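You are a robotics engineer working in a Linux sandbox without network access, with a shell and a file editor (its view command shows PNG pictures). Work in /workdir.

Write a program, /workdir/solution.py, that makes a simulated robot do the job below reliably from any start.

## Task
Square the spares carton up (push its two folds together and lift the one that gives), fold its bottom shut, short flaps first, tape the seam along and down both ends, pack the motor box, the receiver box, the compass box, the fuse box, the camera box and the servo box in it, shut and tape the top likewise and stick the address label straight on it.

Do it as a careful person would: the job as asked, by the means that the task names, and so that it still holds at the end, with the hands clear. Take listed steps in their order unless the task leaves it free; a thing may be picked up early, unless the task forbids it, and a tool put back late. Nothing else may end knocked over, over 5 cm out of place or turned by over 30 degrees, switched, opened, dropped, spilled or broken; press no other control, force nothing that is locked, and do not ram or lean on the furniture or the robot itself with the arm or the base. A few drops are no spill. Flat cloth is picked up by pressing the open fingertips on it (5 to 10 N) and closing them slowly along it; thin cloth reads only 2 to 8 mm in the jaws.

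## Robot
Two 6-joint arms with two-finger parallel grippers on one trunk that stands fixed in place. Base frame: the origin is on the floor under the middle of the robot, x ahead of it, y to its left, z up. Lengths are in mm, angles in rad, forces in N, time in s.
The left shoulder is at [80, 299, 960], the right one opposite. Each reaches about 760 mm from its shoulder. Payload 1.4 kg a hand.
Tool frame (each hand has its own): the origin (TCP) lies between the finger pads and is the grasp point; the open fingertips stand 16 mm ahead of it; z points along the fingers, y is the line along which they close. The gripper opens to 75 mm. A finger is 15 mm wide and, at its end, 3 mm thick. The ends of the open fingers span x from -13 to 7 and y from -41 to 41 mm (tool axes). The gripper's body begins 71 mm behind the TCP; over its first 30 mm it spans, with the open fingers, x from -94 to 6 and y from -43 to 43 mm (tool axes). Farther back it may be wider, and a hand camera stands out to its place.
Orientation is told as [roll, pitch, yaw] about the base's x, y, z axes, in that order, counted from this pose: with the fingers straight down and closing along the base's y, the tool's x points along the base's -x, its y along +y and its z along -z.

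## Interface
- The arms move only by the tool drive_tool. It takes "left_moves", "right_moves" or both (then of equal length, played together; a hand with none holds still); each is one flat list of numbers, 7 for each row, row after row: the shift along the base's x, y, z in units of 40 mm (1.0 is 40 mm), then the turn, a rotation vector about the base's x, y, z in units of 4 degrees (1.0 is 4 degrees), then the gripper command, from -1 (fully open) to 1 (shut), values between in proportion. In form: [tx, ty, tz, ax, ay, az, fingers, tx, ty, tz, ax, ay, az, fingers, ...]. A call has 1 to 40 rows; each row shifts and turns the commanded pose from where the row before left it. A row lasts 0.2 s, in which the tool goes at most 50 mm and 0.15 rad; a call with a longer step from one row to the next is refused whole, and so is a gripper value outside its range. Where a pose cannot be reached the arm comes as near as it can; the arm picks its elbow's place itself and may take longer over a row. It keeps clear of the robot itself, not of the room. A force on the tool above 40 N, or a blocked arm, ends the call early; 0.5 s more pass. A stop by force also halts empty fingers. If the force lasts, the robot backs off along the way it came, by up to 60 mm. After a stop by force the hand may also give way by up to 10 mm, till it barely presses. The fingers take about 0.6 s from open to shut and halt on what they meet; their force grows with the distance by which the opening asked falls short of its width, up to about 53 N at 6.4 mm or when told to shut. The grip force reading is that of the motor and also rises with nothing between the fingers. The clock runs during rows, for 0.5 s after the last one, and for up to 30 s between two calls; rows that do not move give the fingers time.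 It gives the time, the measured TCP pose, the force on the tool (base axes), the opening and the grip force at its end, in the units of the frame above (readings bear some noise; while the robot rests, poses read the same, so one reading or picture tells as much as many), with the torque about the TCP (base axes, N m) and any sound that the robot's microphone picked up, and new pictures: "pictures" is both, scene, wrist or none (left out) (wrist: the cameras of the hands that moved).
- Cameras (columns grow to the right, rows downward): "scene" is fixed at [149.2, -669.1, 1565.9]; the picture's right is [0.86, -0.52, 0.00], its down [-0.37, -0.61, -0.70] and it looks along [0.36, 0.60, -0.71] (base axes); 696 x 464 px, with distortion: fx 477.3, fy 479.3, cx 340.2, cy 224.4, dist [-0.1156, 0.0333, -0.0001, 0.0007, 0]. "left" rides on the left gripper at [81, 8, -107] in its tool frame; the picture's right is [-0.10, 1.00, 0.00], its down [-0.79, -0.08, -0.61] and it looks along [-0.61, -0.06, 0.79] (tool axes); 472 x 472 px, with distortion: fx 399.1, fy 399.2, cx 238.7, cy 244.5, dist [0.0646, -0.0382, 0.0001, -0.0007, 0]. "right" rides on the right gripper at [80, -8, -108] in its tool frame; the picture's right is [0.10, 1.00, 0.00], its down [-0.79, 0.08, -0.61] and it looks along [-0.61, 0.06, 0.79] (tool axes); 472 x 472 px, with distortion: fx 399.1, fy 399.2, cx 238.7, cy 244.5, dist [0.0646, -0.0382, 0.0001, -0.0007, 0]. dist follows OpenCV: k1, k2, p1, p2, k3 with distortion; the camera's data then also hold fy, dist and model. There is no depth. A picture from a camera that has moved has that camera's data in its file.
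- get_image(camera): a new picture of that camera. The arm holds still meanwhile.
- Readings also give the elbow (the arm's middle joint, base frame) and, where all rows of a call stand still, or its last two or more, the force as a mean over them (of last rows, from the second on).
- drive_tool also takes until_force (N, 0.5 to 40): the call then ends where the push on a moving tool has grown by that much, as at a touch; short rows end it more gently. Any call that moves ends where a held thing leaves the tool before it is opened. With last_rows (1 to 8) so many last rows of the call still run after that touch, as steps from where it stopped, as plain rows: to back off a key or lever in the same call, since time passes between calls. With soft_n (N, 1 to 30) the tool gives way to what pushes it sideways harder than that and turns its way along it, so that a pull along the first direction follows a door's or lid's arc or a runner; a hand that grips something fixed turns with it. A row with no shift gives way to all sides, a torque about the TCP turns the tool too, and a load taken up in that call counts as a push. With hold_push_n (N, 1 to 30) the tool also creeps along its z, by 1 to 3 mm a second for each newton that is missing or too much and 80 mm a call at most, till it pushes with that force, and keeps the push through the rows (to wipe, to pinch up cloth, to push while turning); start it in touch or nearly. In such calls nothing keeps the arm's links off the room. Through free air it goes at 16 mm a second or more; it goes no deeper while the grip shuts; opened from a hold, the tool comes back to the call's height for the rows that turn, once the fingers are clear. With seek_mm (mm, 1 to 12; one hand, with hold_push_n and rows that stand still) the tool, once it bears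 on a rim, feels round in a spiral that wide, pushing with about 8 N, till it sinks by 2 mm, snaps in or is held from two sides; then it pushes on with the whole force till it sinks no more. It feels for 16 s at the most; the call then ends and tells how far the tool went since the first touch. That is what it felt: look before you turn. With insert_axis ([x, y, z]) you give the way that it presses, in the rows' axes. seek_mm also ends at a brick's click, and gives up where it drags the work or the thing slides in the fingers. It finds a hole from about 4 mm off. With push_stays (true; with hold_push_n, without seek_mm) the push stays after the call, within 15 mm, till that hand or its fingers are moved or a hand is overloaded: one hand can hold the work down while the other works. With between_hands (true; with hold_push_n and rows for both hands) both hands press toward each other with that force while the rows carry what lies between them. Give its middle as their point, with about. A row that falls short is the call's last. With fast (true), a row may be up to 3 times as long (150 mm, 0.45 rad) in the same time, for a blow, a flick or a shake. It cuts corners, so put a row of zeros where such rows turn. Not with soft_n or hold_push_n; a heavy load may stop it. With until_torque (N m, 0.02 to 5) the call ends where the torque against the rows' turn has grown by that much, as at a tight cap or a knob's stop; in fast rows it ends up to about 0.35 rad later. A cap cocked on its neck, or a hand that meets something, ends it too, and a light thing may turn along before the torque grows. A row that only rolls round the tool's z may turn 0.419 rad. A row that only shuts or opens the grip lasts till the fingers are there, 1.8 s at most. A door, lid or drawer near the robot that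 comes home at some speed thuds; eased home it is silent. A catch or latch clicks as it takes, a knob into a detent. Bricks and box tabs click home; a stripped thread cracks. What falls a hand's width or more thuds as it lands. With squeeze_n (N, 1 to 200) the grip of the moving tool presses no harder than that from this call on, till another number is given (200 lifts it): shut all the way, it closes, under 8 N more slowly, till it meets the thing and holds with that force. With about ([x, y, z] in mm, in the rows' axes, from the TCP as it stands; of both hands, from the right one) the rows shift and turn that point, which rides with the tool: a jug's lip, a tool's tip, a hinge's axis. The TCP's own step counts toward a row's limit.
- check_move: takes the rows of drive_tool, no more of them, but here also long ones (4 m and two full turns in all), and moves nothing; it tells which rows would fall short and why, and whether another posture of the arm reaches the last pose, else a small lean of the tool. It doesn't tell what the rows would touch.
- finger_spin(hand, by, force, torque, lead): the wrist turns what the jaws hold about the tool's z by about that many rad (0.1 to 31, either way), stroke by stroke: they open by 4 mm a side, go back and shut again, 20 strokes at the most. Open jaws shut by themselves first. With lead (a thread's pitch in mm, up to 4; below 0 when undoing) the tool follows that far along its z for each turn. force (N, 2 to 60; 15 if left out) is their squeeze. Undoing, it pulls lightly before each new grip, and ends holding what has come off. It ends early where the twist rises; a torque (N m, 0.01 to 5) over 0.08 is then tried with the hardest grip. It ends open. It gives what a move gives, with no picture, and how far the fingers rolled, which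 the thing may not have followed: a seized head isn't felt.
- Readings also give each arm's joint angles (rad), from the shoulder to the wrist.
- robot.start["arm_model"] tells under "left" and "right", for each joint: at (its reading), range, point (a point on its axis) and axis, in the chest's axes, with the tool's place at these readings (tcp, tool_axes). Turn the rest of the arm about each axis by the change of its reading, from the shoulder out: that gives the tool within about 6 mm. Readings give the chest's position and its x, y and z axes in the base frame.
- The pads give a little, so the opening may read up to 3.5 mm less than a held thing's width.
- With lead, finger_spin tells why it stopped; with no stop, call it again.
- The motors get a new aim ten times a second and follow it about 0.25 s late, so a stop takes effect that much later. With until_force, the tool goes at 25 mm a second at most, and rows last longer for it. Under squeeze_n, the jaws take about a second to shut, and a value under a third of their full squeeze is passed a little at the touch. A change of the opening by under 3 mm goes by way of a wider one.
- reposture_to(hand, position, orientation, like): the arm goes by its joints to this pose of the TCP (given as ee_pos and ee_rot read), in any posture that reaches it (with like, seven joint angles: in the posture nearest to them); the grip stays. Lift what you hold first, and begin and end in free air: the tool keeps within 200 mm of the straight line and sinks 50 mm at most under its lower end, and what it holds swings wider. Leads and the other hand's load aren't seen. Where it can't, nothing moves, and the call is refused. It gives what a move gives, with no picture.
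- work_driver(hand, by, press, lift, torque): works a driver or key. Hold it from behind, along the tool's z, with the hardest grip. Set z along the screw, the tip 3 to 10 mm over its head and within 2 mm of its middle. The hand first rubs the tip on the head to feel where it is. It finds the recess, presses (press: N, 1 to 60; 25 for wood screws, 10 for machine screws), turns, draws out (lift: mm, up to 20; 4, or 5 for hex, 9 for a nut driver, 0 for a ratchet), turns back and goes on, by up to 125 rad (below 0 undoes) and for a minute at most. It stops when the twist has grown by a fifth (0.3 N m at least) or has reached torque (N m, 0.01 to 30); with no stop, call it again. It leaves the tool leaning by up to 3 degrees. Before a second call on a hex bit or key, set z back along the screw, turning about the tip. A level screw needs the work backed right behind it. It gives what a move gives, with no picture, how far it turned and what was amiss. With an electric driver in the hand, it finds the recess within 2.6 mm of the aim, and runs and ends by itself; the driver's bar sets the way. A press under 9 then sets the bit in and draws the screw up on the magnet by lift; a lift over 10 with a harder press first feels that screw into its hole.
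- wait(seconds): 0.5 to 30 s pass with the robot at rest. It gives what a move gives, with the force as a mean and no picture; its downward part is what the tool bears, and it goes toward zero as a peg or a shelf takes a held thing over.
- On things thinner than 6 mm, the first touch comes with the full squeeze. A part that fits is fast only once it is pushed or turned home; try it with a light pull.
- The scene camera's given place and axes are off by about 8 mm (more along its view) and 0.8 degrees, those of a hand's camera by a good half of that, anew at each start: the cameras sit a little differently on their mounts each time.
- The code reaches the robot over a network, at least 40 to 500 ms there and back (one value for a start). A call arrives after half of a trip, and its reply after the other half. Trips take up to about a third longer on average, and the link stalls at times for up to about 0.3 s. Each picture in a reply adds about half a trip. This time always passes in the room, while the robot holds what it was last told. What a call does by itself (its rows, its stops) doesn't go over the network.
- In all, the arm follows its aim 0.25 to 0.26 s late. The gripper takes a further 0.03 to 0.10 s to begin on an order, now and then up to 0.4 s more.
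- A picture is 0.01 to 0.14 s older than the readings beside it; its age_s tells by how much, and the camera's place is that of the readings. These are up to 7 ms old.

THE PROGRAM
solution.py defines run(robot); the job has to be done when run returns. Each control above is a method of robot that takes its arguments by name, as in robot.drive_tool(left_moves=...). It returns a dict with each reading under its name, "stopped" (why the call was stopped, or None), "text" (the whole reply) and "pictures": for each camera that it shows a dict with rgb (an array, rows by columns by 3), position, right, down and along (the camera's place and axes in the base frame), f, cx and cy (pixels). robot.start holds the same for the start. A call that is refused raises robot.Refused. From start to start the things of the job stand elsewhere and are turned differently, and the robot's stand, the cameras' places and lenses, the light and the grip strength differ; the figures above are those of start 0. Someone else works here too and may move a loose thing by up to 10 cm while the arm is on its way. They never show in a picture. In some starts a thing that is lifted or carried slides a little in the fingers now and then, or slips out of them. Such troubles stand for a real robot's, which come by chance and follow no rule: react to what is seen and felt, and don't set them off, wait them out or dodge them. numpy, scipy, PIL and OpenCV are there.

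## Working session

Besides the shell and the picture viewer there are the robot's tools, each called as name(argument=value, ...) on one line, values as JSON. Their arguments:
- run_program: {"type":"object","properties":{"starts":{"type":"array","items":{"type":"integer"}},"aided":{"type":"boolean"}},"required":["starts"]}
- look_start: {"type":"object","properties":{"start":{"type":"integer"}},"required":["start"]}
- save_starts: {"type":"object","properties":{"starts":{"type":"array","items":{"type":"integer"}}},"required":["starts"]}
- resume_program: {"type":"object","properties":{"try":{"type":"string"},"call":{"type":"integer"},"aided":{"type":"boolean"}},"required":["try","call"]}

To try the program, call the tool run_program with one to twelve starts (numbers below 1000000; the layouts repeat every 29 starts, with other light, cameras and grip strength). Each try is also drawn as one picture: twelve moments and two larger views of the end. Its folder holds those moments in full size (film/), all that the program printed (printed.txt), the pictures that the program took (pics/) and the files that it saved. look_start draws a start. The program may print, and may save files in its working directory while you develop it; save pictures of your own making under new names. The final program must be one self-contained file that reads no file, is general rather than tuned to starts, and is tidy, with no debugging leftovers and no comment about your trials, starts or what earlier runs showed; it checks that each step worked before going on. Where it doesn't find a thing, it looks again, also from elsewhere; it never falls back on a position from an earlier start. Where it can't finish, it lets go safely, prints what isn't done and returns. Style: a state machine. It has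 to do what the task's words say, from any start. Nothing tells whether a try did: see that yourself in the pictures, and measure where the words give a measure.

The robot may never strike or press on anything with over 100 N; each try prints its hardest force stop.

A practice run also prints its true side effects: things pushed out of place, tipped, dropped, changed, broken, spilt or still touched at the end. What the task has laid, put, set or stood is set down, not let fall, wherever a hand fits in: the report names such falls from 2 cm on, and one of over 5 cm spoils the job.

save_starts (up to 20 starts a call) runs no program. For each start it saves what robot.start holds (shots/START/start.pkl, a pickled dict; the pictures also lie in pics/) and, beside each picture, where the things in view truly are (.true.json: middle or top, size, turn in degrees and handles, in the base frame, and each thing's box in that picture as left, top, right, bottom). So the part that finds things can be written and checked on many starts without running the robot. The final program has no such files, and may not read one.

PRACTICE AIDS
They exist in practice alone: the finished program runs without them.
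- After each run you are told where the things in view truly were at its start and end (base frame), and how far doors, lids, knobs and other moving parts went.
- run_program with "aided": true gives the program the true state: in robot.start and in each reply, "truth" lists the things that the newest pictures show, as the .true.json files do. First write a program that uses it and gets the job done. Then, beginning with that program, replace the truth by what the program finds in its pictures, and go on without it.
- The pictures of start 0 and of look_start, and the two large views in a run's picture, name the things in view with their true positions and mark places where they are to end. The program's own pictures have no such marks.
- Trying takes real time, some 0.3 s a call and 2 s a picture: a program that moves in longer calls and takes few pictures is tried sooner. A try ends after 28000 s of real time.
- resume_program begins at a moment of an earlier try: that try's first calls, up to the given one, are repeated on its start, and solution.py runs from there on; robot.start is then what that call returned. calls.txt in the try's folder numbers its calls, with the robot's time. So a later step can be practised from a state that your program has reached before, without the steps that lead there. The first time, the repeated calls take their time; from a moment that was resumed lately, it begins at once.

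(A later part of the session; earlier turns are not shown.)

View /workdir/v/a.png

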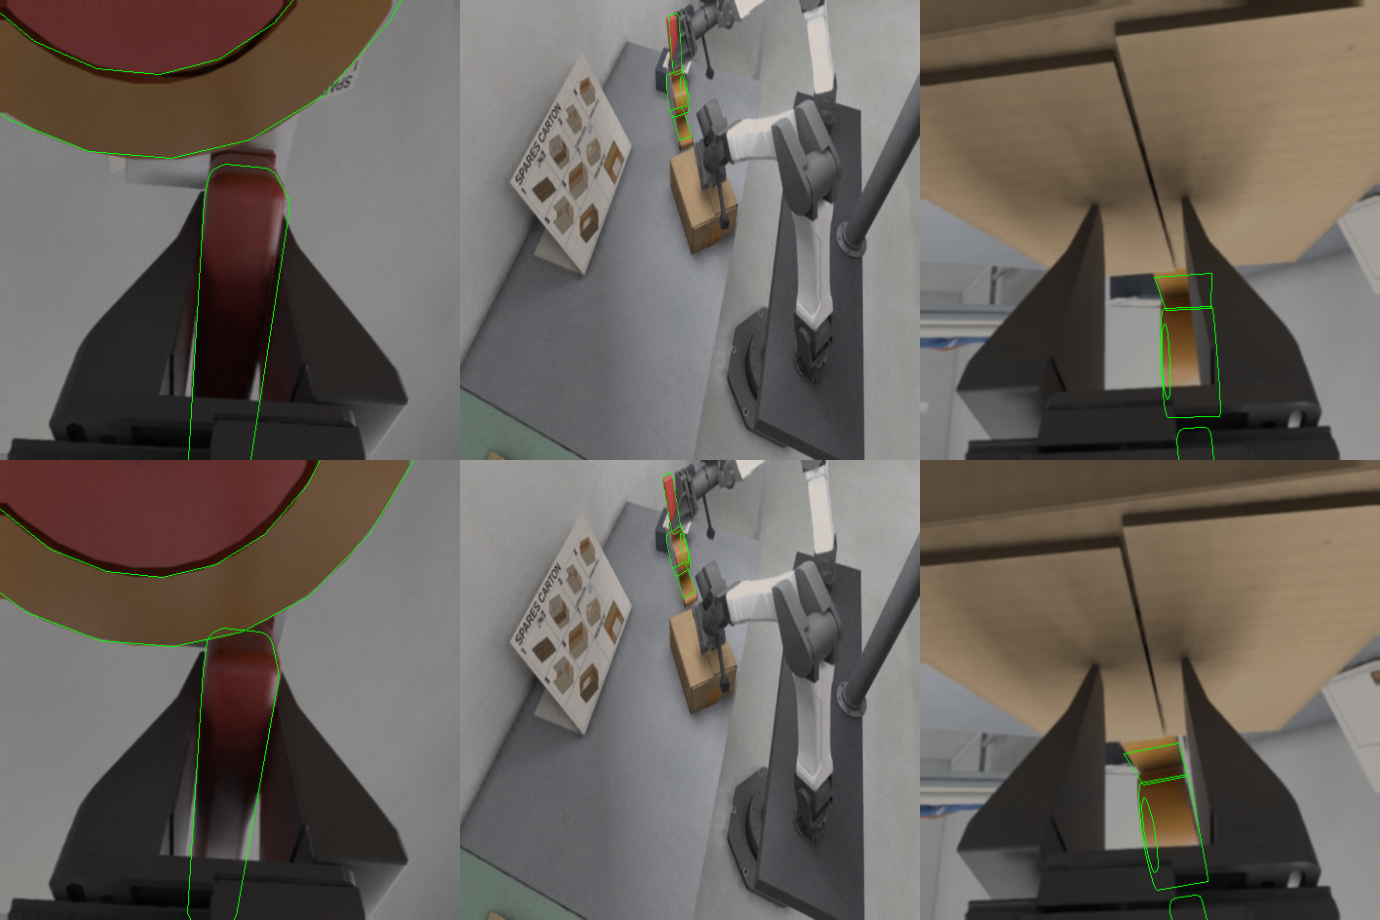

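```bash
cd /workdir && wc -l src/*.py dev/*.py && cat src/a_core.py
```

```text
   481 src/a_core.py
   157 src/b_things.py
   307 src/c_sight.py
   241 src/d_bench.py
   585 src/e_job.py
   200 dev/base.py
    31 dev/cart.py
   116 dev/dj.py
     8 dev/dry.py
    73 dev/dv.py
    11 dev/ed.py
    20 dev/fitk.py
     9 dev/g1.py
    15 dev/g2.py
    27 dev/gun.py
    35 dev/kin.py
    19 dev/lay.py
    11 dev/ld.py
    18 dev/mklay.py
    15 dev/mont.py
    46 dev/opt.py
    35 dev/see.py
    10 dev/sh.py
    61 dev/sim.py
    23 dev/sweep.py
    22 dev/t1.py
    39 dev/t10.py
    20 dev/t11.py
    24 dev/t12.py
    17 dev/t13.py
    14 dev/t2.py
    25 dev/t3.py
    10 dev/t4.py
    99 dev/t5.py
    32 dev/t6.py
    16 dev/t7.py
    31 dev/t8.py
    42 dev/t9.py
    26 dev/x1.py
    20 dev/x2.py
    44 dev/x3.py
  3035 total
"""Erects, packs, tapes and labels the spares carton with two soft arms. Lengths in mm, forces in N."""
from collections import Counter
from contextlib import suppress
from dataclasses import dataclass, field, replace
from functools import cached_property
from itertools import product

import cv2
import numpy as np
from numpy import cos, sin, radians as rad
from numpy.linalg import norm
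from scipy.ndimage import map_coordinates
from scipy.optimize import least_squares
from scipy.spatial.transform import Rotation

# ---------------------------------------------------------------- geometry

X, Y, Z = np.eye(3)
SIDE = {'left': 1.0, 'right': -1.0}
OTHER = {'left': 'right', 'right': 'left'}
TABLE = 740.0


class Trouble(Exception):
    """A step did not work out."""


def vec(*values):
    return np.array(values, float)


def unit(v):
    return np.asarray(v, float) / norm(v)


def turn(rotvec):
    return Rotation.from_rotvec(rotvec).as_matrix()


def turn_of(matrix):
    return Rotation.from_matrix(matrix).as_rotvec()


def heading(degrees):
    return vec(cos(rad(degrees)), sin(rad(degrees)), 0)


def bearing(v):
    return np.degrees(np.arctan2(v[1], v[0]))


def wrap(degrees, period=360):
    return (degrees + period / 2) % period - period / 2


def swing(start, toward, degrees):
    """The direction `start` turned by so many degrees toward the perpendicular direction `toward`."""
    return start * cos(rad(degrees)) + toward * sin(rad(degrees))


def frame(z, x):
    z = unit(z)
    x = unit(x - z * (x @ z))
    return np.column_stack([x, np.cross(z, x), z])


def pointing(course, dip, roll=0.0):
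    """Tool axes with the fingers along a bearing and dipped below level; without roll the camera hangs underneath."""
    z, x = (swing(heading(course), -Z, dip + more) for more in (0, 90))
    return frame(z, swing(x, np.cross(z, x), roll))


def about(axis, angles):
    """Rotation matrices about a coordinate axis, for an array of angles."""
    i, j = (axis + 1) % 3, (axis + 2) % 3
    out = np.zeros(np.shape(angles) + (3, 3))
    out[..., axis, axis] = 1
    out[..., i, i] = out[..., j, j] = cos(angles)
    out[..., j, i] = sin(angles)
    out[..., i, j] = -sin(angles)
    return out


CUBE = np.array(list(product((-1.0, 1.0), repeat=3)))
LATTICE = np.array(list(product(np.linspace(-1, 1, 7), repeat=3)))
GLOBE = np.array([swing(heading(a), Z, e) for a in range(9, 360, 18) for e in (-89, -45, -1, 1, 45, 89)])


@dataclass
class Block:
    """A cuboid: its middle, its axes as columns, its half sizes, its colour and the radii by which it is rounded."""
    middle: np.ndarray
    axes: np.ndarray
    half: np.ndarray
    tint: str = ''
    radii: tuple = ()

    def distance(self, points):
        over = abs((points - self.middle) @ self.axes) - self.half
        return norm(np.maximum(over, 0), axis=-1) + np.minimum(over.max(-1), 0)

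    def corners(self):
        local = np.sign(GLOBE) * (self.half - self.radii) + GLOBE * self.radii if self.radii else CUBE * self.half
        return self.middle + local @ self.axes.T

    def hides(self, eye, points):
        start, rays = (eye - self.middle) @ self.axes, (points - eye) @ self.axes + 1e-9
        near, far = np.sort([(-self.half - start) / rays, (self.half - start) / rays], axis=0)
        return np.maximum(near.max(-1), 0) < np.minimum(far.min(-1), 1 - 2 / norm(rays, axis=-1))


def block(middle, size, tint='', radii=()):
    return Block(vec(*middle), np.eye(3), vec(*size) / 2, tint, radii)


# ---------------------------------------------------------------- the arms

JOINT_LOW = vec(-2.55, -1.536, 0.44, -1.536, -1.536, -2.059)
JOINT_HIGH = vec(2.55, 2.059, 3.054, 1.536, 1.536, 2.059)
STIFFNESS = vec(80, 80, 80, 10, 10, 10) * 1000
FRICTION = rad([0.2, 0.33, 0.42, 0.2, 0.3, 0.25])
STRIDE = vec(450, 450, 400, 260, 200, 150)
FLANGE = np.array([[0, 0, 1], [0, 1, 0], [-1, 0, 0.]])
FINGERS_DOWN = np.diag([-1.0, 1.0, -1.0])
TIP = vec(-3, 0, 16)
TRUNK = [block((0, 0, 832), (344, 910, 104)), *(block((60, 300 * sign, 920), (140, 130, 70)) for sign in (1, -1))]
FINGER_BALLS = [(x, y, z, r) for z, y, r, xs in [(12, 1, 4, (-9, 3)), (-4, 2, 6, (-16, -7, 1)), (-22, 4, 8, (-25, -13, -1)),
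                                                 (-42, 7, 11, (-38, -21, -4)), (-63, 13, 14, (-80, -55, -31, -7))] for x in xs]


class Chain:
    """The links of an arm, given the errors of its six joint readings, of its foot's place and of its foot's tilt."""

    def __init__(self, side, errors=np.zeros(11)):
        self.side, self.offsets = side, errors[..., :6]
        self.foot = vec(60, 300 * SIDE[side], 960) + errors[..., 6:9]
        self.stand = about(0, errors[..., 9]) @ about(1, errors[..., 10])

    def links(self, q):
        """Places and axes of the shoulder, elbow, both wrist joints and the tool, for one or many postures."""
        q = np.moveaxis(q + self.offsets, -1, 0)
        base = self.stand @ about(2, q[0])
        upper = base @ about(1, q[1])
        fore = upper @ about(1, q[2] - np.pi / 2)
        wrist = fore @ about(1, q[3])
        hand = wrist @ about(2, q[4]) @ about(0, q[5])
        axes = [upper, fore, wrist, hand, hand @ FLANGE]
        places = [self.foot + base @ vec(20, 0, 0)]
        for matrix, step in zip(axes, [(0, 0, 264), (245, 0, 60), (74, 0, 0), (166.35, 0, -44)]):
            places.append(places[-1] + matrix @ vec(*step))
        return places, axes

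    def tool(self, q):
        places, axes = self.links(q)
        return places[-1], axes[-1]

    def posture(self, place, axes):
        """The joint readings for one or many tool poses, and the margin to the arm's limits (below zero: out of reach)."""
        w = np.moveaxis((place - 166.35 * axes[..., 2] - 44 * axes[..., 0] - self.foot) @ self.stand, -1, 0)
        yaw = np.arctan2(w[1], w[0])
        m = np.moveaxis(about(2, -yaw) @ self.stand.T @ axes @ FLANGE.T, (-2, -1), (0, 1))
        pitch = (np.arctan2(-m[2, 0], m[0, 0]) + 2) % (2 * np.pi) - 2
        r, z = np.hypot(w[0], w[1]) - 20 - 74 * cos(pitch), w[2] + 74 * sin(pitch)
        upper, fore, reach = 264.0, np.hypot(245, 60), np.hypot(r, z)
        bend = np.arccos(np.clip((reach ** 2 - upper ** 2 - fore ** 2) / (2 * upper * fore), -1, 1))
        shoulder = np.arctan2(r, z) - np.arctan2(fore * sin(bend), upper + fore * cos(bend))
        elbow = bend + np.arctan2(60, 245)
        q = np.stack([yaw, shoulder, elbow, pitch - shoulder - elbow + np.pi / 2,
                      np.arcsin(np.clip(m[1, 0], -1, 1)), np.arctan2(-m[1, 2], m[1, 1])], -1) - self.offsets
        return q, np.minimum(joint_margin(q), (upper + fore - reach - 4) / 100)

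    def torques(self, q, point, force):
        """What the joints must give, in one or many postures, for a force that is exerted at a point of the tool frame."""
        places, axes = self.links(q)
        spot, level = places[-1] + axes[-1] @ point, axes[0][..., 1]
        joints = zip([self.foot, *places[:4], places[3]], [Z, level, level, level, axes[2][..., 2], axes[3][..., 0]])
        return np.stack([np.cross(shaft, spot - pivot) @ force for pivot, shaft in joints], -1)

    def balls(self, q, opening, extra=()):
        """Balls (middles, radii) that cover the arm, and what it holds, in each of the postures q."""
        hand = [(x, s * (opening / 2 + y), z, r) for x, y, z, r in FINGER_BALLS for s in (1, -1)]
        hand += [(x, y, -85, 16) for x in (-78, -44, -10) for y in (-28, 28)]
        hand += [(-44, 0, z, 31) for z in (-110, -145, -180)]
        hand += [(x, 8 * SIDE[self.side], -112, r) for x, r in [(5, 7), (25, 7), (45, 7), (65, 7), (86, 18)]]
        groups = [[(0, 0, z, r) for z, r in [(60, 50), (120, 34), (160, 34), (200, 34), (264, 52)]],
                  [(x, 0, 60, r) for x, r in [(35, 42), (95, 30), (140, 30), (185, 30), (245, 44)]],
                  [(40, 0, 45, 30), (74, 0, 65, 36)], [], hand + list(extra)]
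        groups = [np.reshape(group, (-1, 4)) for group in groups]
        middles = [place[:, None] + group[:, :3] @ matrix.swapaxes(1, 2)
                   for place, matrix, group in zip(*self.links(np.atleast_2d(q)), groups)]
        return np.concatenate(middles, 1), np.concatenate(groups)[:, 3]


def joint_margin(q):
    return np.minimum(q - JOINT_LOW, JOINT_HIGH - q).min(-1)


@dataclass
class Aim:
    """Where a tool is to be, how far it is open, the force that it is to exert at a point of its frame, and how fast it may come."""
    place: np.ndarray
    axes: np.ndarray
    opening: float = 0.0
    force: np.ndarray = field(default_factory=lambda: np.zeros(3))
    point: np.ndarray = field(default_factory=lambda: TIP)
    speed: float = np.inf

    @staticmethod
    def at(spot, axes, opening=0.0, force=(0, 0, 0), point=TIP):
        return Aim(spot - axes @ point, axes, opening, vec(*force), point)

    @staticmethod
    def touching(spot, normal, axes, press=0.0, opening=0.0):
        """The fingertips' foremost corner on a surface with the given outward normal."""
        x, y, _ = normal @ axes
        return Aim.at(spot, axes, opening, -press * normal, TIP - vec(8 * np.clip(3 * x, -1, 1), 2 * y + opening / 2 * np.clip(10 * y, -1, 1), 0))

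    @property
    def spot(self):
        return self.place + self.axes @ self.point

    def shifted(self, by):
        return replace(self, place=self.place + by, force=np.zeros(3))

    def backed(self, distance):
        return self.shifted(-distance * self.axes[:, 2])

    def opened(self, opening):
        return replace(self, opening=opening)

    def pushing(self, force):
        return replace(self, force=force)

    def gently(self):
        return replace(self, speed=25)

    def toward(self, goal, share):
        axes = turn(turn_of(goal.axes @ self.axes.T) * share) @ self.axes
        start = self.place + self.axes @ goal.point
        return Aim.at(start + (goal.spot - start) * share, axes, goal.opening,
                      self.force + (goal.force - self.force) * share, goal.point)


@dataclass
class Load:
    """What a hand holds: its weight, its centre of mass and balls that cover it, in the tool frame."""
    weight: float = 0.0
    middle: np.ndarray = field(default_factory=lambda: np.zeros(3))
    balls: tuple = ()


class Arm:
    """One arm: its readings, what it was last told, and its chain of links as drawn and as it truly is."""

    def __init__(self, side, reply):
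        self.side = side
        self.chain = self.nominal = Chain(side)
        self.load = Load()
        self.read(reply)
        self.adopt_reading()

    def read(self, reply):
        a, s = reply[self.side + '_joint angles'], -SIDE[self.side]
        self.joints = vec(s * a[0], a[1], a[3], a[4], -s * (a[5] - np.pi / 2), s * a[6])
        self.read_pose = (vec(*reply[self.side + '_ee_pos']),
                          Rotation.from_euler('xyz', reply[self.side + '_ee_rot']).as_matrix() @ FINGERS_DOWN)
        self.force = vec(*reply[self.side + '_ft_force'])
        self.width = reply[self.side + '_width']
        self.squeeze = reply[self.side + '_grip_force']

    def adopt_reading(self):
        self.told, self.wanted, self.drag = self.read_pose, self.joints, np.zeros(6)
        self.aim = self.now()

    def now(self):
        return self.aim_of(self.joints, 0.0 if self.squeeze > 3 else self.width)

    def aim_of(self, q, opening):
        return Aim(*self.chain.tool(q), opening)

    def posture(self, aim):
        return self.chain.posture(aim.place, aim.axes)[0]

    def motors(self, aim):
        """The joint command with which the soft arm rests at the aim, and its margin to the limits."""
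        q, margin = self.chain.posture(aim.place, aim.axes)
        loads = [(aim.point, aim.force), (self.load.middle, self.load.weight * Z)]
        command = q + sum(self.chain.torques(q, point, force) / STIFFNESS for point, force in loads if force.any())
        return command, np.minimum(margin, joint_margin(command))

    def step(self, aim):
        """The shift and turn that take the arm on to the aim, with a lead against its joints' friction."""
        q = self.motors(aim)[0]
        self.drag = np.clip(self.drag + q - self.wanted, -FRICTION, FRICTION)
        place, axes = self.nominal.tool(np.clip(q + self.drag, JOINT_LOW + 0.005, JOINT_HIGH - 0.005))
        step = np.r_[place - self.told[0], turn_of(axes @ self.told[1].T)]
        self.told, self.wanted, self.aim = (place, axes), q, aim
        return step

    def learn_droop(self, share):
        """Takes a share of what the hand lacks of its aim, in free air, into the commands from now on."""
        aim, now = self.aim_of(self.posture(self.aim), 0), self.now()
        shift, angle = aim.place - now.place, turn_of(aim.axes @ now.axes.T)
        self.told = self.told[0] - share * shift, turn(-share * angle) @ self.told[1]

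    def reached(self):
        """Where the aim's spot has truly got to."""
        return replace(self.now(), point=self.aim.point).spot

    def margin(self, aim):
        """How far the command for an aim stays from the joints' limits and from the trunk; below zero it cannot be given."""
        q, margin = self.motors(aim)
        middles, radii = self.nominal.balls(q, aim.opening)
        room = np.min([(b.distance(middles) - radii)[:, 5:].min(1) for b in TRUNK], 0)
        return np.minimum(margin, room.reshape(np.shape(margin)) / 100)

    def eased(self, aim, most=45, margin=0.04):
        """The aim, pitched about its spot by as little as brings it within reach."""
        axis, tried = np.cross(Z, heading(np.degrees(self.posture(aim)[0]))), []
        for degrees in sorted(range(-most, most + 1), key=abs):
            pitched = Aim.at(aim.spot, turn(axis * rad(degrees)) @ aim.axes, aim.opening, aim.force, aim.point)
            tried.append((self.margin(pitched), pitched))
            if tried[-1][0] >= margin:
                break
        return max(tried, key=lambda pair: pair[0])[1]


class Mover:
    """Drives both arms along straight lines or along planned ways round the things on the table."""

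    def __init__(self, robot):
        self.robot = robot
        self.arms = {side: Arm(side, robot.start) for side in SIDE}
        self.left, self.right = self.arms['left'], self.arms['right']
        self.random = np.random.default_rng(0)
        self.heard = []

    def obstacles(self):
        return TRUNK

    def send(self, **arguments):
        reply = self.robot.drive_tool(**arguments)
        for arm in self.arms.values():
            arm.read(reply)
        self.heard += (reply.get('heard') or '').replace(',', ' ').split()
        return reply

    def play(self, rows, **options):
        """Sends rows of aims (one dict by side for each row), forty to a call."""
        moves = {side + '_moves': [] for side in rows[0]}
        for row in rows:
            steps = {side: self.arms[side].step(aim) for side, aim in row.items()}
            parts = 1 + int(max(max(norm(step[:3]) / 49, norm(step[3:]) / 0.148) for step in steps.values()))
            for side, step in steps.items():
                moves[side + '_moves'] += np.r_[step[:3] / 40 / parts, step[3:] / rad(4) / parts, 1 - row[side].opening / 37.5].tolist() * parts
        for first in range(0, max(map(len, moves.values())), 40 * 7):
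            reply = self.send(**{key: numbers[first:first + 40 * 7] for key, numbers in moves.items()}, **options)
            if reply['stopped'] or 'out of reach' in reply['text']:
                for side in rows[0]:
                    self.arms[side].adopt_reading()
                raise Trouble('a move ended early: ' + str(reply['stopped'] or 'out of reach'))

    def rows_for(self, side, start, goal, speed):
        """How many rows a hand needs from one aim to the next, as a real number."""
        arm = self.arms[side]
        places, axes = arm.nominal.tool([arm.motors(start.toward(goal, share))[0] for share in np.linspace(0, 1, 5)])
        shift = norm(np.diff(places, axis=0), axis=1).max()
        angle = norm(turn_of(axes[1:] @ axes[:-1].swapaxes(1, 2)), axis=1).max()
        return 4 * max(shift / (min(speed, goal.speed) * 0.2), angle / min(0.135, 0.04 + speed / 1800))

    def move(self, speed=120, rest=0, squeeze=None, **ways):
        """Moves hands straight from aim to aim; two ways of equal length keep in step at every aim."""
        ways = {side: [self.arms[side].aim, *(way if isinstance(way, list) else [way])] for side, way in ways.items()}
        costs = {side: np.array([self.rows_for(side, a, b, speed) + 1e-3 for a, b in zip(way, way[1:])])
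                 for side, way in ways.items()}
        if len({len(way) for way in ways.values()}) == 1:
            costs = dict.fromkeys(ways, np.max(list(costs.values()), 0))
        count = int(max(cost.sum() for cost in costs.values())) + 1
        rows = [{} for _ in range(count)]
        for side, way in ways.items():
            marks = np.r_[0, np.cumsum(costs[side])]
            for row, t in zip(rows, np.interp(np.arange(1, count + 1) / count, marks / marks[-1], range(len(way)))):
                i = min(int(t), len(way) - 2)
                row[side] = way[i].toward(way[i + 1], t - i)
        self.play(rows + rows[-1:] * rest, **({'squeeze_n': squeeze} if squeeze else {}))

    def fingers(self, side, opening, rest=2, squeeze=None):
        self.move(rest=rest, squeeze=squeeze, **{side: self.arms[side].aim.opened(opening)})

    def gaps(self, side, q, opening, blocks, laden=True):
        """For each posture and each ball of an arm, its distance from the table, the blocks and the other arm; and the radii."""
        arm, other = self.arms[side], self.arms[OTHER[side]]
        middles, radii = arm.chain.balls(q, opening, arm.load.balls if laden else ())
        gap = middles[..., 2] - TABLE
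        for b in blocks:
            gap = np.minimum(gap, b.distance(middles))
        (theirs,), sizes = other.chain.balls(other.posture(other.aim), other.aim.opening, other.load.balls)
        squares = (middles ** 2).sum(-1)[..., None] - 2 * middles @ theirs.T + (theirs ** 2).sum(-1)
        return (np.minimum(gap, (np.sqrt(abs(squares)) - sizes - 12).min(-1)) - radii)[:, 1:], radii[1:]

    def slack(self, side, aims, blocks):
        """For each aim, the room that the arm keeps from its limits and from the blocks; thin parts need less of it."""
        arm = self.arms[side]
        q, margin = arm.chain.posture(np.array([aim.place for aim in aims]), np.array([aim.axes for aim in aims]))
        room, within = 150 * margin, margin > 0
        gaps, radii = self.gaps(side, q[within], aims[0].opening, blocks, laden=False)
        room[within] = np.minimum(room[within], (gaps * (0.7 + 8 / radii)).min(1))
        return room

    def roomy(self, side, aim, blocks=(), most=30):
        """The aim, turned about its spot by as little as keeps the arm well within its limits and clear of the blocks."""
        arm, best = self.arms[side], np.zeros(3)
        for scale in most * 0.4 ** np.arange(3):
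            turns = best + scale * LATTICE
            turns = turns[norm(turns, axis=1) <= most]
            many = Aim.at(aim.spot, turn(rad(turns)) @ aim.axes, aim.opening, aim.force, aim.point)
            middles, radii = arm.chain.balls(arm.posture(many), aim.opening)
            gaps = np.min([middles[..., 2] - TABLE, *(b.distance(middles) for b in blocks)], 0) - radii
            room = np.minimum(150 * arm.margin(many), gaps[:, radii > 10].min(1))
            best = turns[np.argmax(np.minimum(room, 14) + 2 * np.minimum(room, 6) - norm(turns, axis=1) / 3)]
        return Aim.at(aim.spot, turn(rad(best)) @ aim.axes, aim.opening, aim.force, aim.point)

    def plan(self, side, goal, room=28):
        """A way in joint space to the goal that keeps clear of everything known: two random trees, then short cuts."""
        arm, blocks = self.arms[side], self.obstacles()
        low, high = np.maximum(JOINT_LOW + 0.1, vec(-1.4, -0.7, 0.7, -9, -9, -9)), np.minimum(JOINT_HIGH - 0.1, vec(1.4, 1.3, 9, 9, 9, 9))
        ends = np.array([arm.posture(arm.aim), arm.posture(goal)])
        scale = np.maximum(STRIDE, 250 * (arm.load.weight > 2))
        at_ends = self.gaps(side, ends, goal.opening, blocks)[0]

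        def free(a, b):
            q = np.linspace(a, b, int(norm((b - a) * scale) / 14) + 2)
            from_ends = norm((q[:, None] - ends) * scale, axis=-1)
            needed = np.minimum(room, (at_ends - 42 / room + room / 230 * from_ends[..., None]).min(1))
            return all((self.gaps(side, q[k::3], goal.opening, blocks)[0] >= needed[k::3]).all() for k in range(min(3, len(q))))

        way = list(ends) if free(*ends) else None
        trees = [[[ends[0]]], [[ends[1]]]]
        for attempt in range(500 if way is None else 0):
            centre = ends[0] + (ends[1] - ends[0]) * self.random.choice([0, 1, self.random.random()])
            spread = self.random.uniform(15, 90 + attempt)
            q = np.clip(centre + spread * (self.random.normal(size=6) - vec(0, 0.6, 0.4, 0, 0, 0)) / scale, low, high)
            reached = []
            for tree in trees:
                branch = min(tree, key=lambda path: norm((path[-1] - q) * scale))
                if free(branch[-1], q):
                    tree.append(branch + [q])
                    reached.append(branch)
            if len(reached) == 2:
                way = reached[0] + [q] + reached[1][::-1]
                break
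        if way is None and room > 7:
            return self.plan(side, goal, room // 2)
        if way is None:
            raise Trouble(f'no free way for the {side} arm')
        for _ in range(40):
            if len(way) > 2:
                i, j = sorted(self.random.choice(len(way) - 1, 2, replace=False))
                a, b = (way[k] + (way[k + 1] - way[k]) * self.random.choice([end, self.random.random()]) for k, end in [(i, 0), (j, 1)])
                if free(a, b):
                    way = way[:i + 1] + [a, b] + way[j + 1:]
                    way = way[:1] + [q for before, q in zip(way, way[1:]) if norm(q - before) > 1e-9]
        steps = [q for a, b in zip(way, way[1:]) for q in np.linspace(a, b, int(norm((b - a) * scale) / 45) + 2)[1:]]
        return [arm.aim_of(q, goal.opening) for q in steps[:-1]] + [goal]

    def travel(self, **goals):
        """Takes the hands through free air to their goals, one after the other."""
        for side, goal in goals.items():
            if self.arms[side].margin(goal) < 0:
                raise Trouble(f'a place is out of reach of the {side} arm')
            self.move(speed=220, **{side: self.plan(side, goal)})
            self.arms[side].learn_droop(0.5)

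    def home_in(self, *sides):
        """Makes up for what hands in free air still lack of their aims."""
        for _ in range(2):
            astray = {side: self.arms[side].aim for side in sides if norm(self.arms[side].reached() - self.arms[side].aim.spot) > 1.5}
            for side in astray:
                self.arms[side].learn_droop(0.9)
            if astray:
                self.move(rest=1, **astray)
```

```bash
cd /workdir && cat src/b_things.py
```

```text
from a_core import *  # build: skip


# ---------------------------------------------------------------- the things

WALLS = ('front', 'right', 'back', 'left')
FLAPS = [(wall, end) for end in (-1, 1) for wall in WALLS]
FLAP, CARD = 80.0, 3.0
BOXES = {'motor': ((46, 46, 38), 'orange'), 'receiver': ((58, 38, 24), 'purple'), 'compass': ((50, 50, 28), 'yellow'),
         'fuse': ((56, 36, 26), 'red'), 'camera': ((56, 44, 36), 'blue'), 'servo': ((60, 48, 28), 'green')}
SHAPES = {name: [block((0, 0, size[2] / 2), size, tint)] for name, (size, tint) in BOXES.items()}
SHAPES['gun'] = [block((-229, 33, 1), (130, 22, 32.5), 'red', (6, 6, 6)), block((-104, 59, 25.5), (74, 74, 1), 'red', (37, 37, 0)),
                 block((-104, 59, 0.5), (106, 106, 50), 'tape', (53, 53, 0)), block((-3, 8, 0), (32, 42, 44)),
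                 Block(vec(-34, 39, 0.5), about(2, rad(27.5)), vec(0.2, 50, 24.5), 'tape')]
SHAPES['label'] = [block((0, 0, 0), (114, 76, 0.2), 'white')]
SHAPES['feeder'] = [block((30, 0, -38), (110, 118, 74), 'dark'), *SHAPES['label']]
SHEET_UP = swing(Z, X, 29)
SHAPES['sheet'] = [Block(150 * SHEET_UP + 40 * np.cross(Y, SHEET_UP), frame(SHEET_UP, X), vec(48, 220, 160))]
SHEET_PROBES = {tint: np.array([left * Y + up * SHEET_UP for left, up in spots]) for tint, spots in {
    'ink': [(143, 222), (43, 230), (-55, 230), (-153, 230), (146, 138), (48, 140), (-50, 132), (125, 45), (80, 45), (-70, 62), (-125, 62)],
    'paper': [(97, 228), (-8, 228), (-102, 228), (60, 187), (-120, 140), (-170, 140), (175, 50), (25, 50), (-20, 50), (-175, 50), (60, 95)]}.items()}
SHAPES['unknown'] = [block((500, 0, 30), (1000, 1800, 100)), block((770, 0, 160), (400, 660, 400))]
BALLS = {name: [(*corner * (vec(*size) / 2 - 9) + size[2] / 2 * Z, 12) for corner in CUBE] for name, (size, _) in BOXES.items()}
BALLS['gun'] = [*((x, y, z, r) for x, y, r in [(0, 0, 14), (-11, 16, 12), (-45, 20, 18)] for z in (-14, 14)),
                *((*vec(-104, 59, 0) + 28 * heading(a), 32) for a in range(0, 360, 60)), *((x, 33, 0, 19) for x in range(-170, -290, -22))]
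BALLS['label'] = [(x, y, 0, 22) for x in (-10, 38) for y in (-20, 20)]


@dataclass
class Thing:
    """Something rigid: its name, the place of its origin and its axes as columns."""
    name: str
    place: np.ndarray
    axes: np.ndarray

    @cached_property
    def blocks(self):
        return [replace(b, middle=self.at(*b.middle), axes=self.axes @ b.axes) for b in SHAPES[self.name]]

    def at(self, *local):
        return self.place + self.axes @ vec(*local)

    def varied(self, change):
        """The thing, shifted along its own axes and turned about them (in degrees)."""
        return replace(self, place=self.at(*change[:3]), axes=self.axes @ turn(rad(change[3:6])))

    @property
    def middle(self):
        return self.at(-141, 50, 0) if self.name == 'gun' else self.blocks[0].middle if self.name in BOXES else self.place

    def likes(self):
        """The thing in each of the ways to name its sides that cannot be told apart."""
        period = 360 if self.name not in BOXES else 90 if np.ptp(BOXES[self.name][0][:2]) == 0 else 180
        return [self.slid(self.middle, degrees) for degrees in range(0, 360, period)]

    def balls(self):
        balls = np.array(BALLS[self.name])
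        return self.place + balls[:, :3] @ self.axes.T, balls[:, 3]

    def slid(self, middle, degrees):
        """The thing with its middle at another place of the same height, turned about the vertical."""
        spin = turn(Z * rad(degrees))
        return replace(self, place=vec(*middle[:2], self.middle[2]) + spin @ (self.place - self.middle), axes=spin @ self.axes)


@dataclass
class Carton(Thing):
    """Its origin is its middle; its axes run along the front wall, from bottom to top and from front to back."""
    shear: float = 90.0
    flaps: np.ndarray = field(default_factory=lambda: np.zeros(8))

    @property
    def seam(self):
        return bearing(-self.axes[:, 0])

    @property
    def lying(self):
        return self.axes[2, 2] > 0.5

    @property
    def brace(self):
        """From the middle of the left wall to where a push from both ends squares the carton rather than flattens it."""
        return np.clip(2 * (self.shear - 90), -16, 16) * swing(self.axes[:, 0], self.axes[:, 2], self.shear)

    def lid(self):
        """Of the standing carton: the middle of its upper end, and the ways along its seam and across it."""
        return self.place + 50.5 * Z, heading(self.seam), heading(self.seam - 90)

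    def folded(self, long=None, short=None):
        flaps = self.flaps.copy()
        for first, angle in [(4, long), (5, short)]:
            flaps[first::2] = flaps[first::2] if angle is None else angle
        return replace(self, flaps=flaps)

    def wall(self, name):
        """Middle of a wall's inner face, its outward normal, its half length and its half height."""
        u, _, w = self.axes.T
        side, normal = swing(u, w, self.shear), swing(u, w, self.shear - 90)
        shift, out = {'front': (-80 * side, -w), 'back': (80 * side, w), 'left': (-110 * u, -normal), 'right': (110 * u, normal)}[name]
        return (self.place + shift, out, *((110, 50.5) if name in ('front', 'back') else (80, 47)))

    @cached_property
    def blocks(self):
        """The four walls, the four bottom flaps and the four top flaps."""
        up, found = self.axes[:, 1], {}
        for name in WALLS:
            middle, out, length, height = self.wall(name)
            middle, along = middle + out * CARD / 2, np.cross(up, out)
            found[name] = Block(middle, np.array([along, up, out]).T, vec(length, height, CARD / 2), 'card')
            for end in (-1, 1):
                reach, face = (swing(up * end, -out, self.flaps[FLAPS.index((name, end))] + more) for more in (0, 90))
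                found[name, end] = Block(middle + up * end * height + reach * FLAP / 2, np.array([along, reach, face]).T,
                                         vec(length - 3, FLAP / 2, CARD / 2), 'card')
        return [found[key] for key in (*WALLS, *FLAPS)]

    def varied(self, change):
        """As any thing, and sheared and with its flaps turned; lying, it keeps its front wall at the same height."""
        shear, moved = self.shear + change[6], super().varied(change)
        rise = 80 * (sin(rad(shear)) - sin(rad(self.shear))) * self.axes[2, 2] * Z
        return replace(moved, place=moved.place + rise, shear=shear, flaps=self.flaps + change[7:])


def standing(place, seam, lower, shear=90.0):
    """The carton upright, its seam along a bearing, on its open (0) or shut (90) lower flaps, with the upper ones open."""
    height = TABLE + (131 if lower == 0 else 54)
    axes = np.column_stack([-heading(seam), Z, heading(seam + 90)])
    return Carton('carton', vec(*place[:2], height), axes, shear, np.repeat([float(lower), 0.0], 4))


@dataclass
class Grip:
    """How a hand holds a thing: the tool's place and axes in the thing's frame, and the width between the jaws."""
    place: np.ndarray
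    axes: np.ndarray
    width: float

    @staticmethod
    def of(thing, aim, width):
        return Grip((aim.place - thing.place) @ thing.axes, thing.axes.T @ aim.axes, width)

    def on(self, thing, opening=0.0, force=(0, 0, 0)):
        """The hand's aim for a pose of the thing; its spot is the thing's origin."""
        return Aim.at(thing.place, thing.axes @ self.axes, opening, force, -self.place @ self.axes)

    def squared(self):
        """The grip once the jaws have turned the thing square to them."""
        spin = turn(-Z * rad(wrap(bearing(self.axes[:, 1]), 90)))
        return replace(self, place=spin @ self.place, axes=spin @ self.axes)

    def thing(self, name, aim):
        axes = aim.axes @ self.axes.T
        return Thing(name, aim.place - axes @ self.place, axes)

    def load(self, name):
        weight, middle = (4.6, vec(-122, 42, 0)) if name == 'gun' else (0.6 * (name in BOXES), 15 * Z)
        balls = [(*(vec(*ball[:3]) - self.place) @ self.axes, ball[3]) for ball in BALLS[name]]
        return Load(weight, (middle - self.place) @ self.axes, balls)
```

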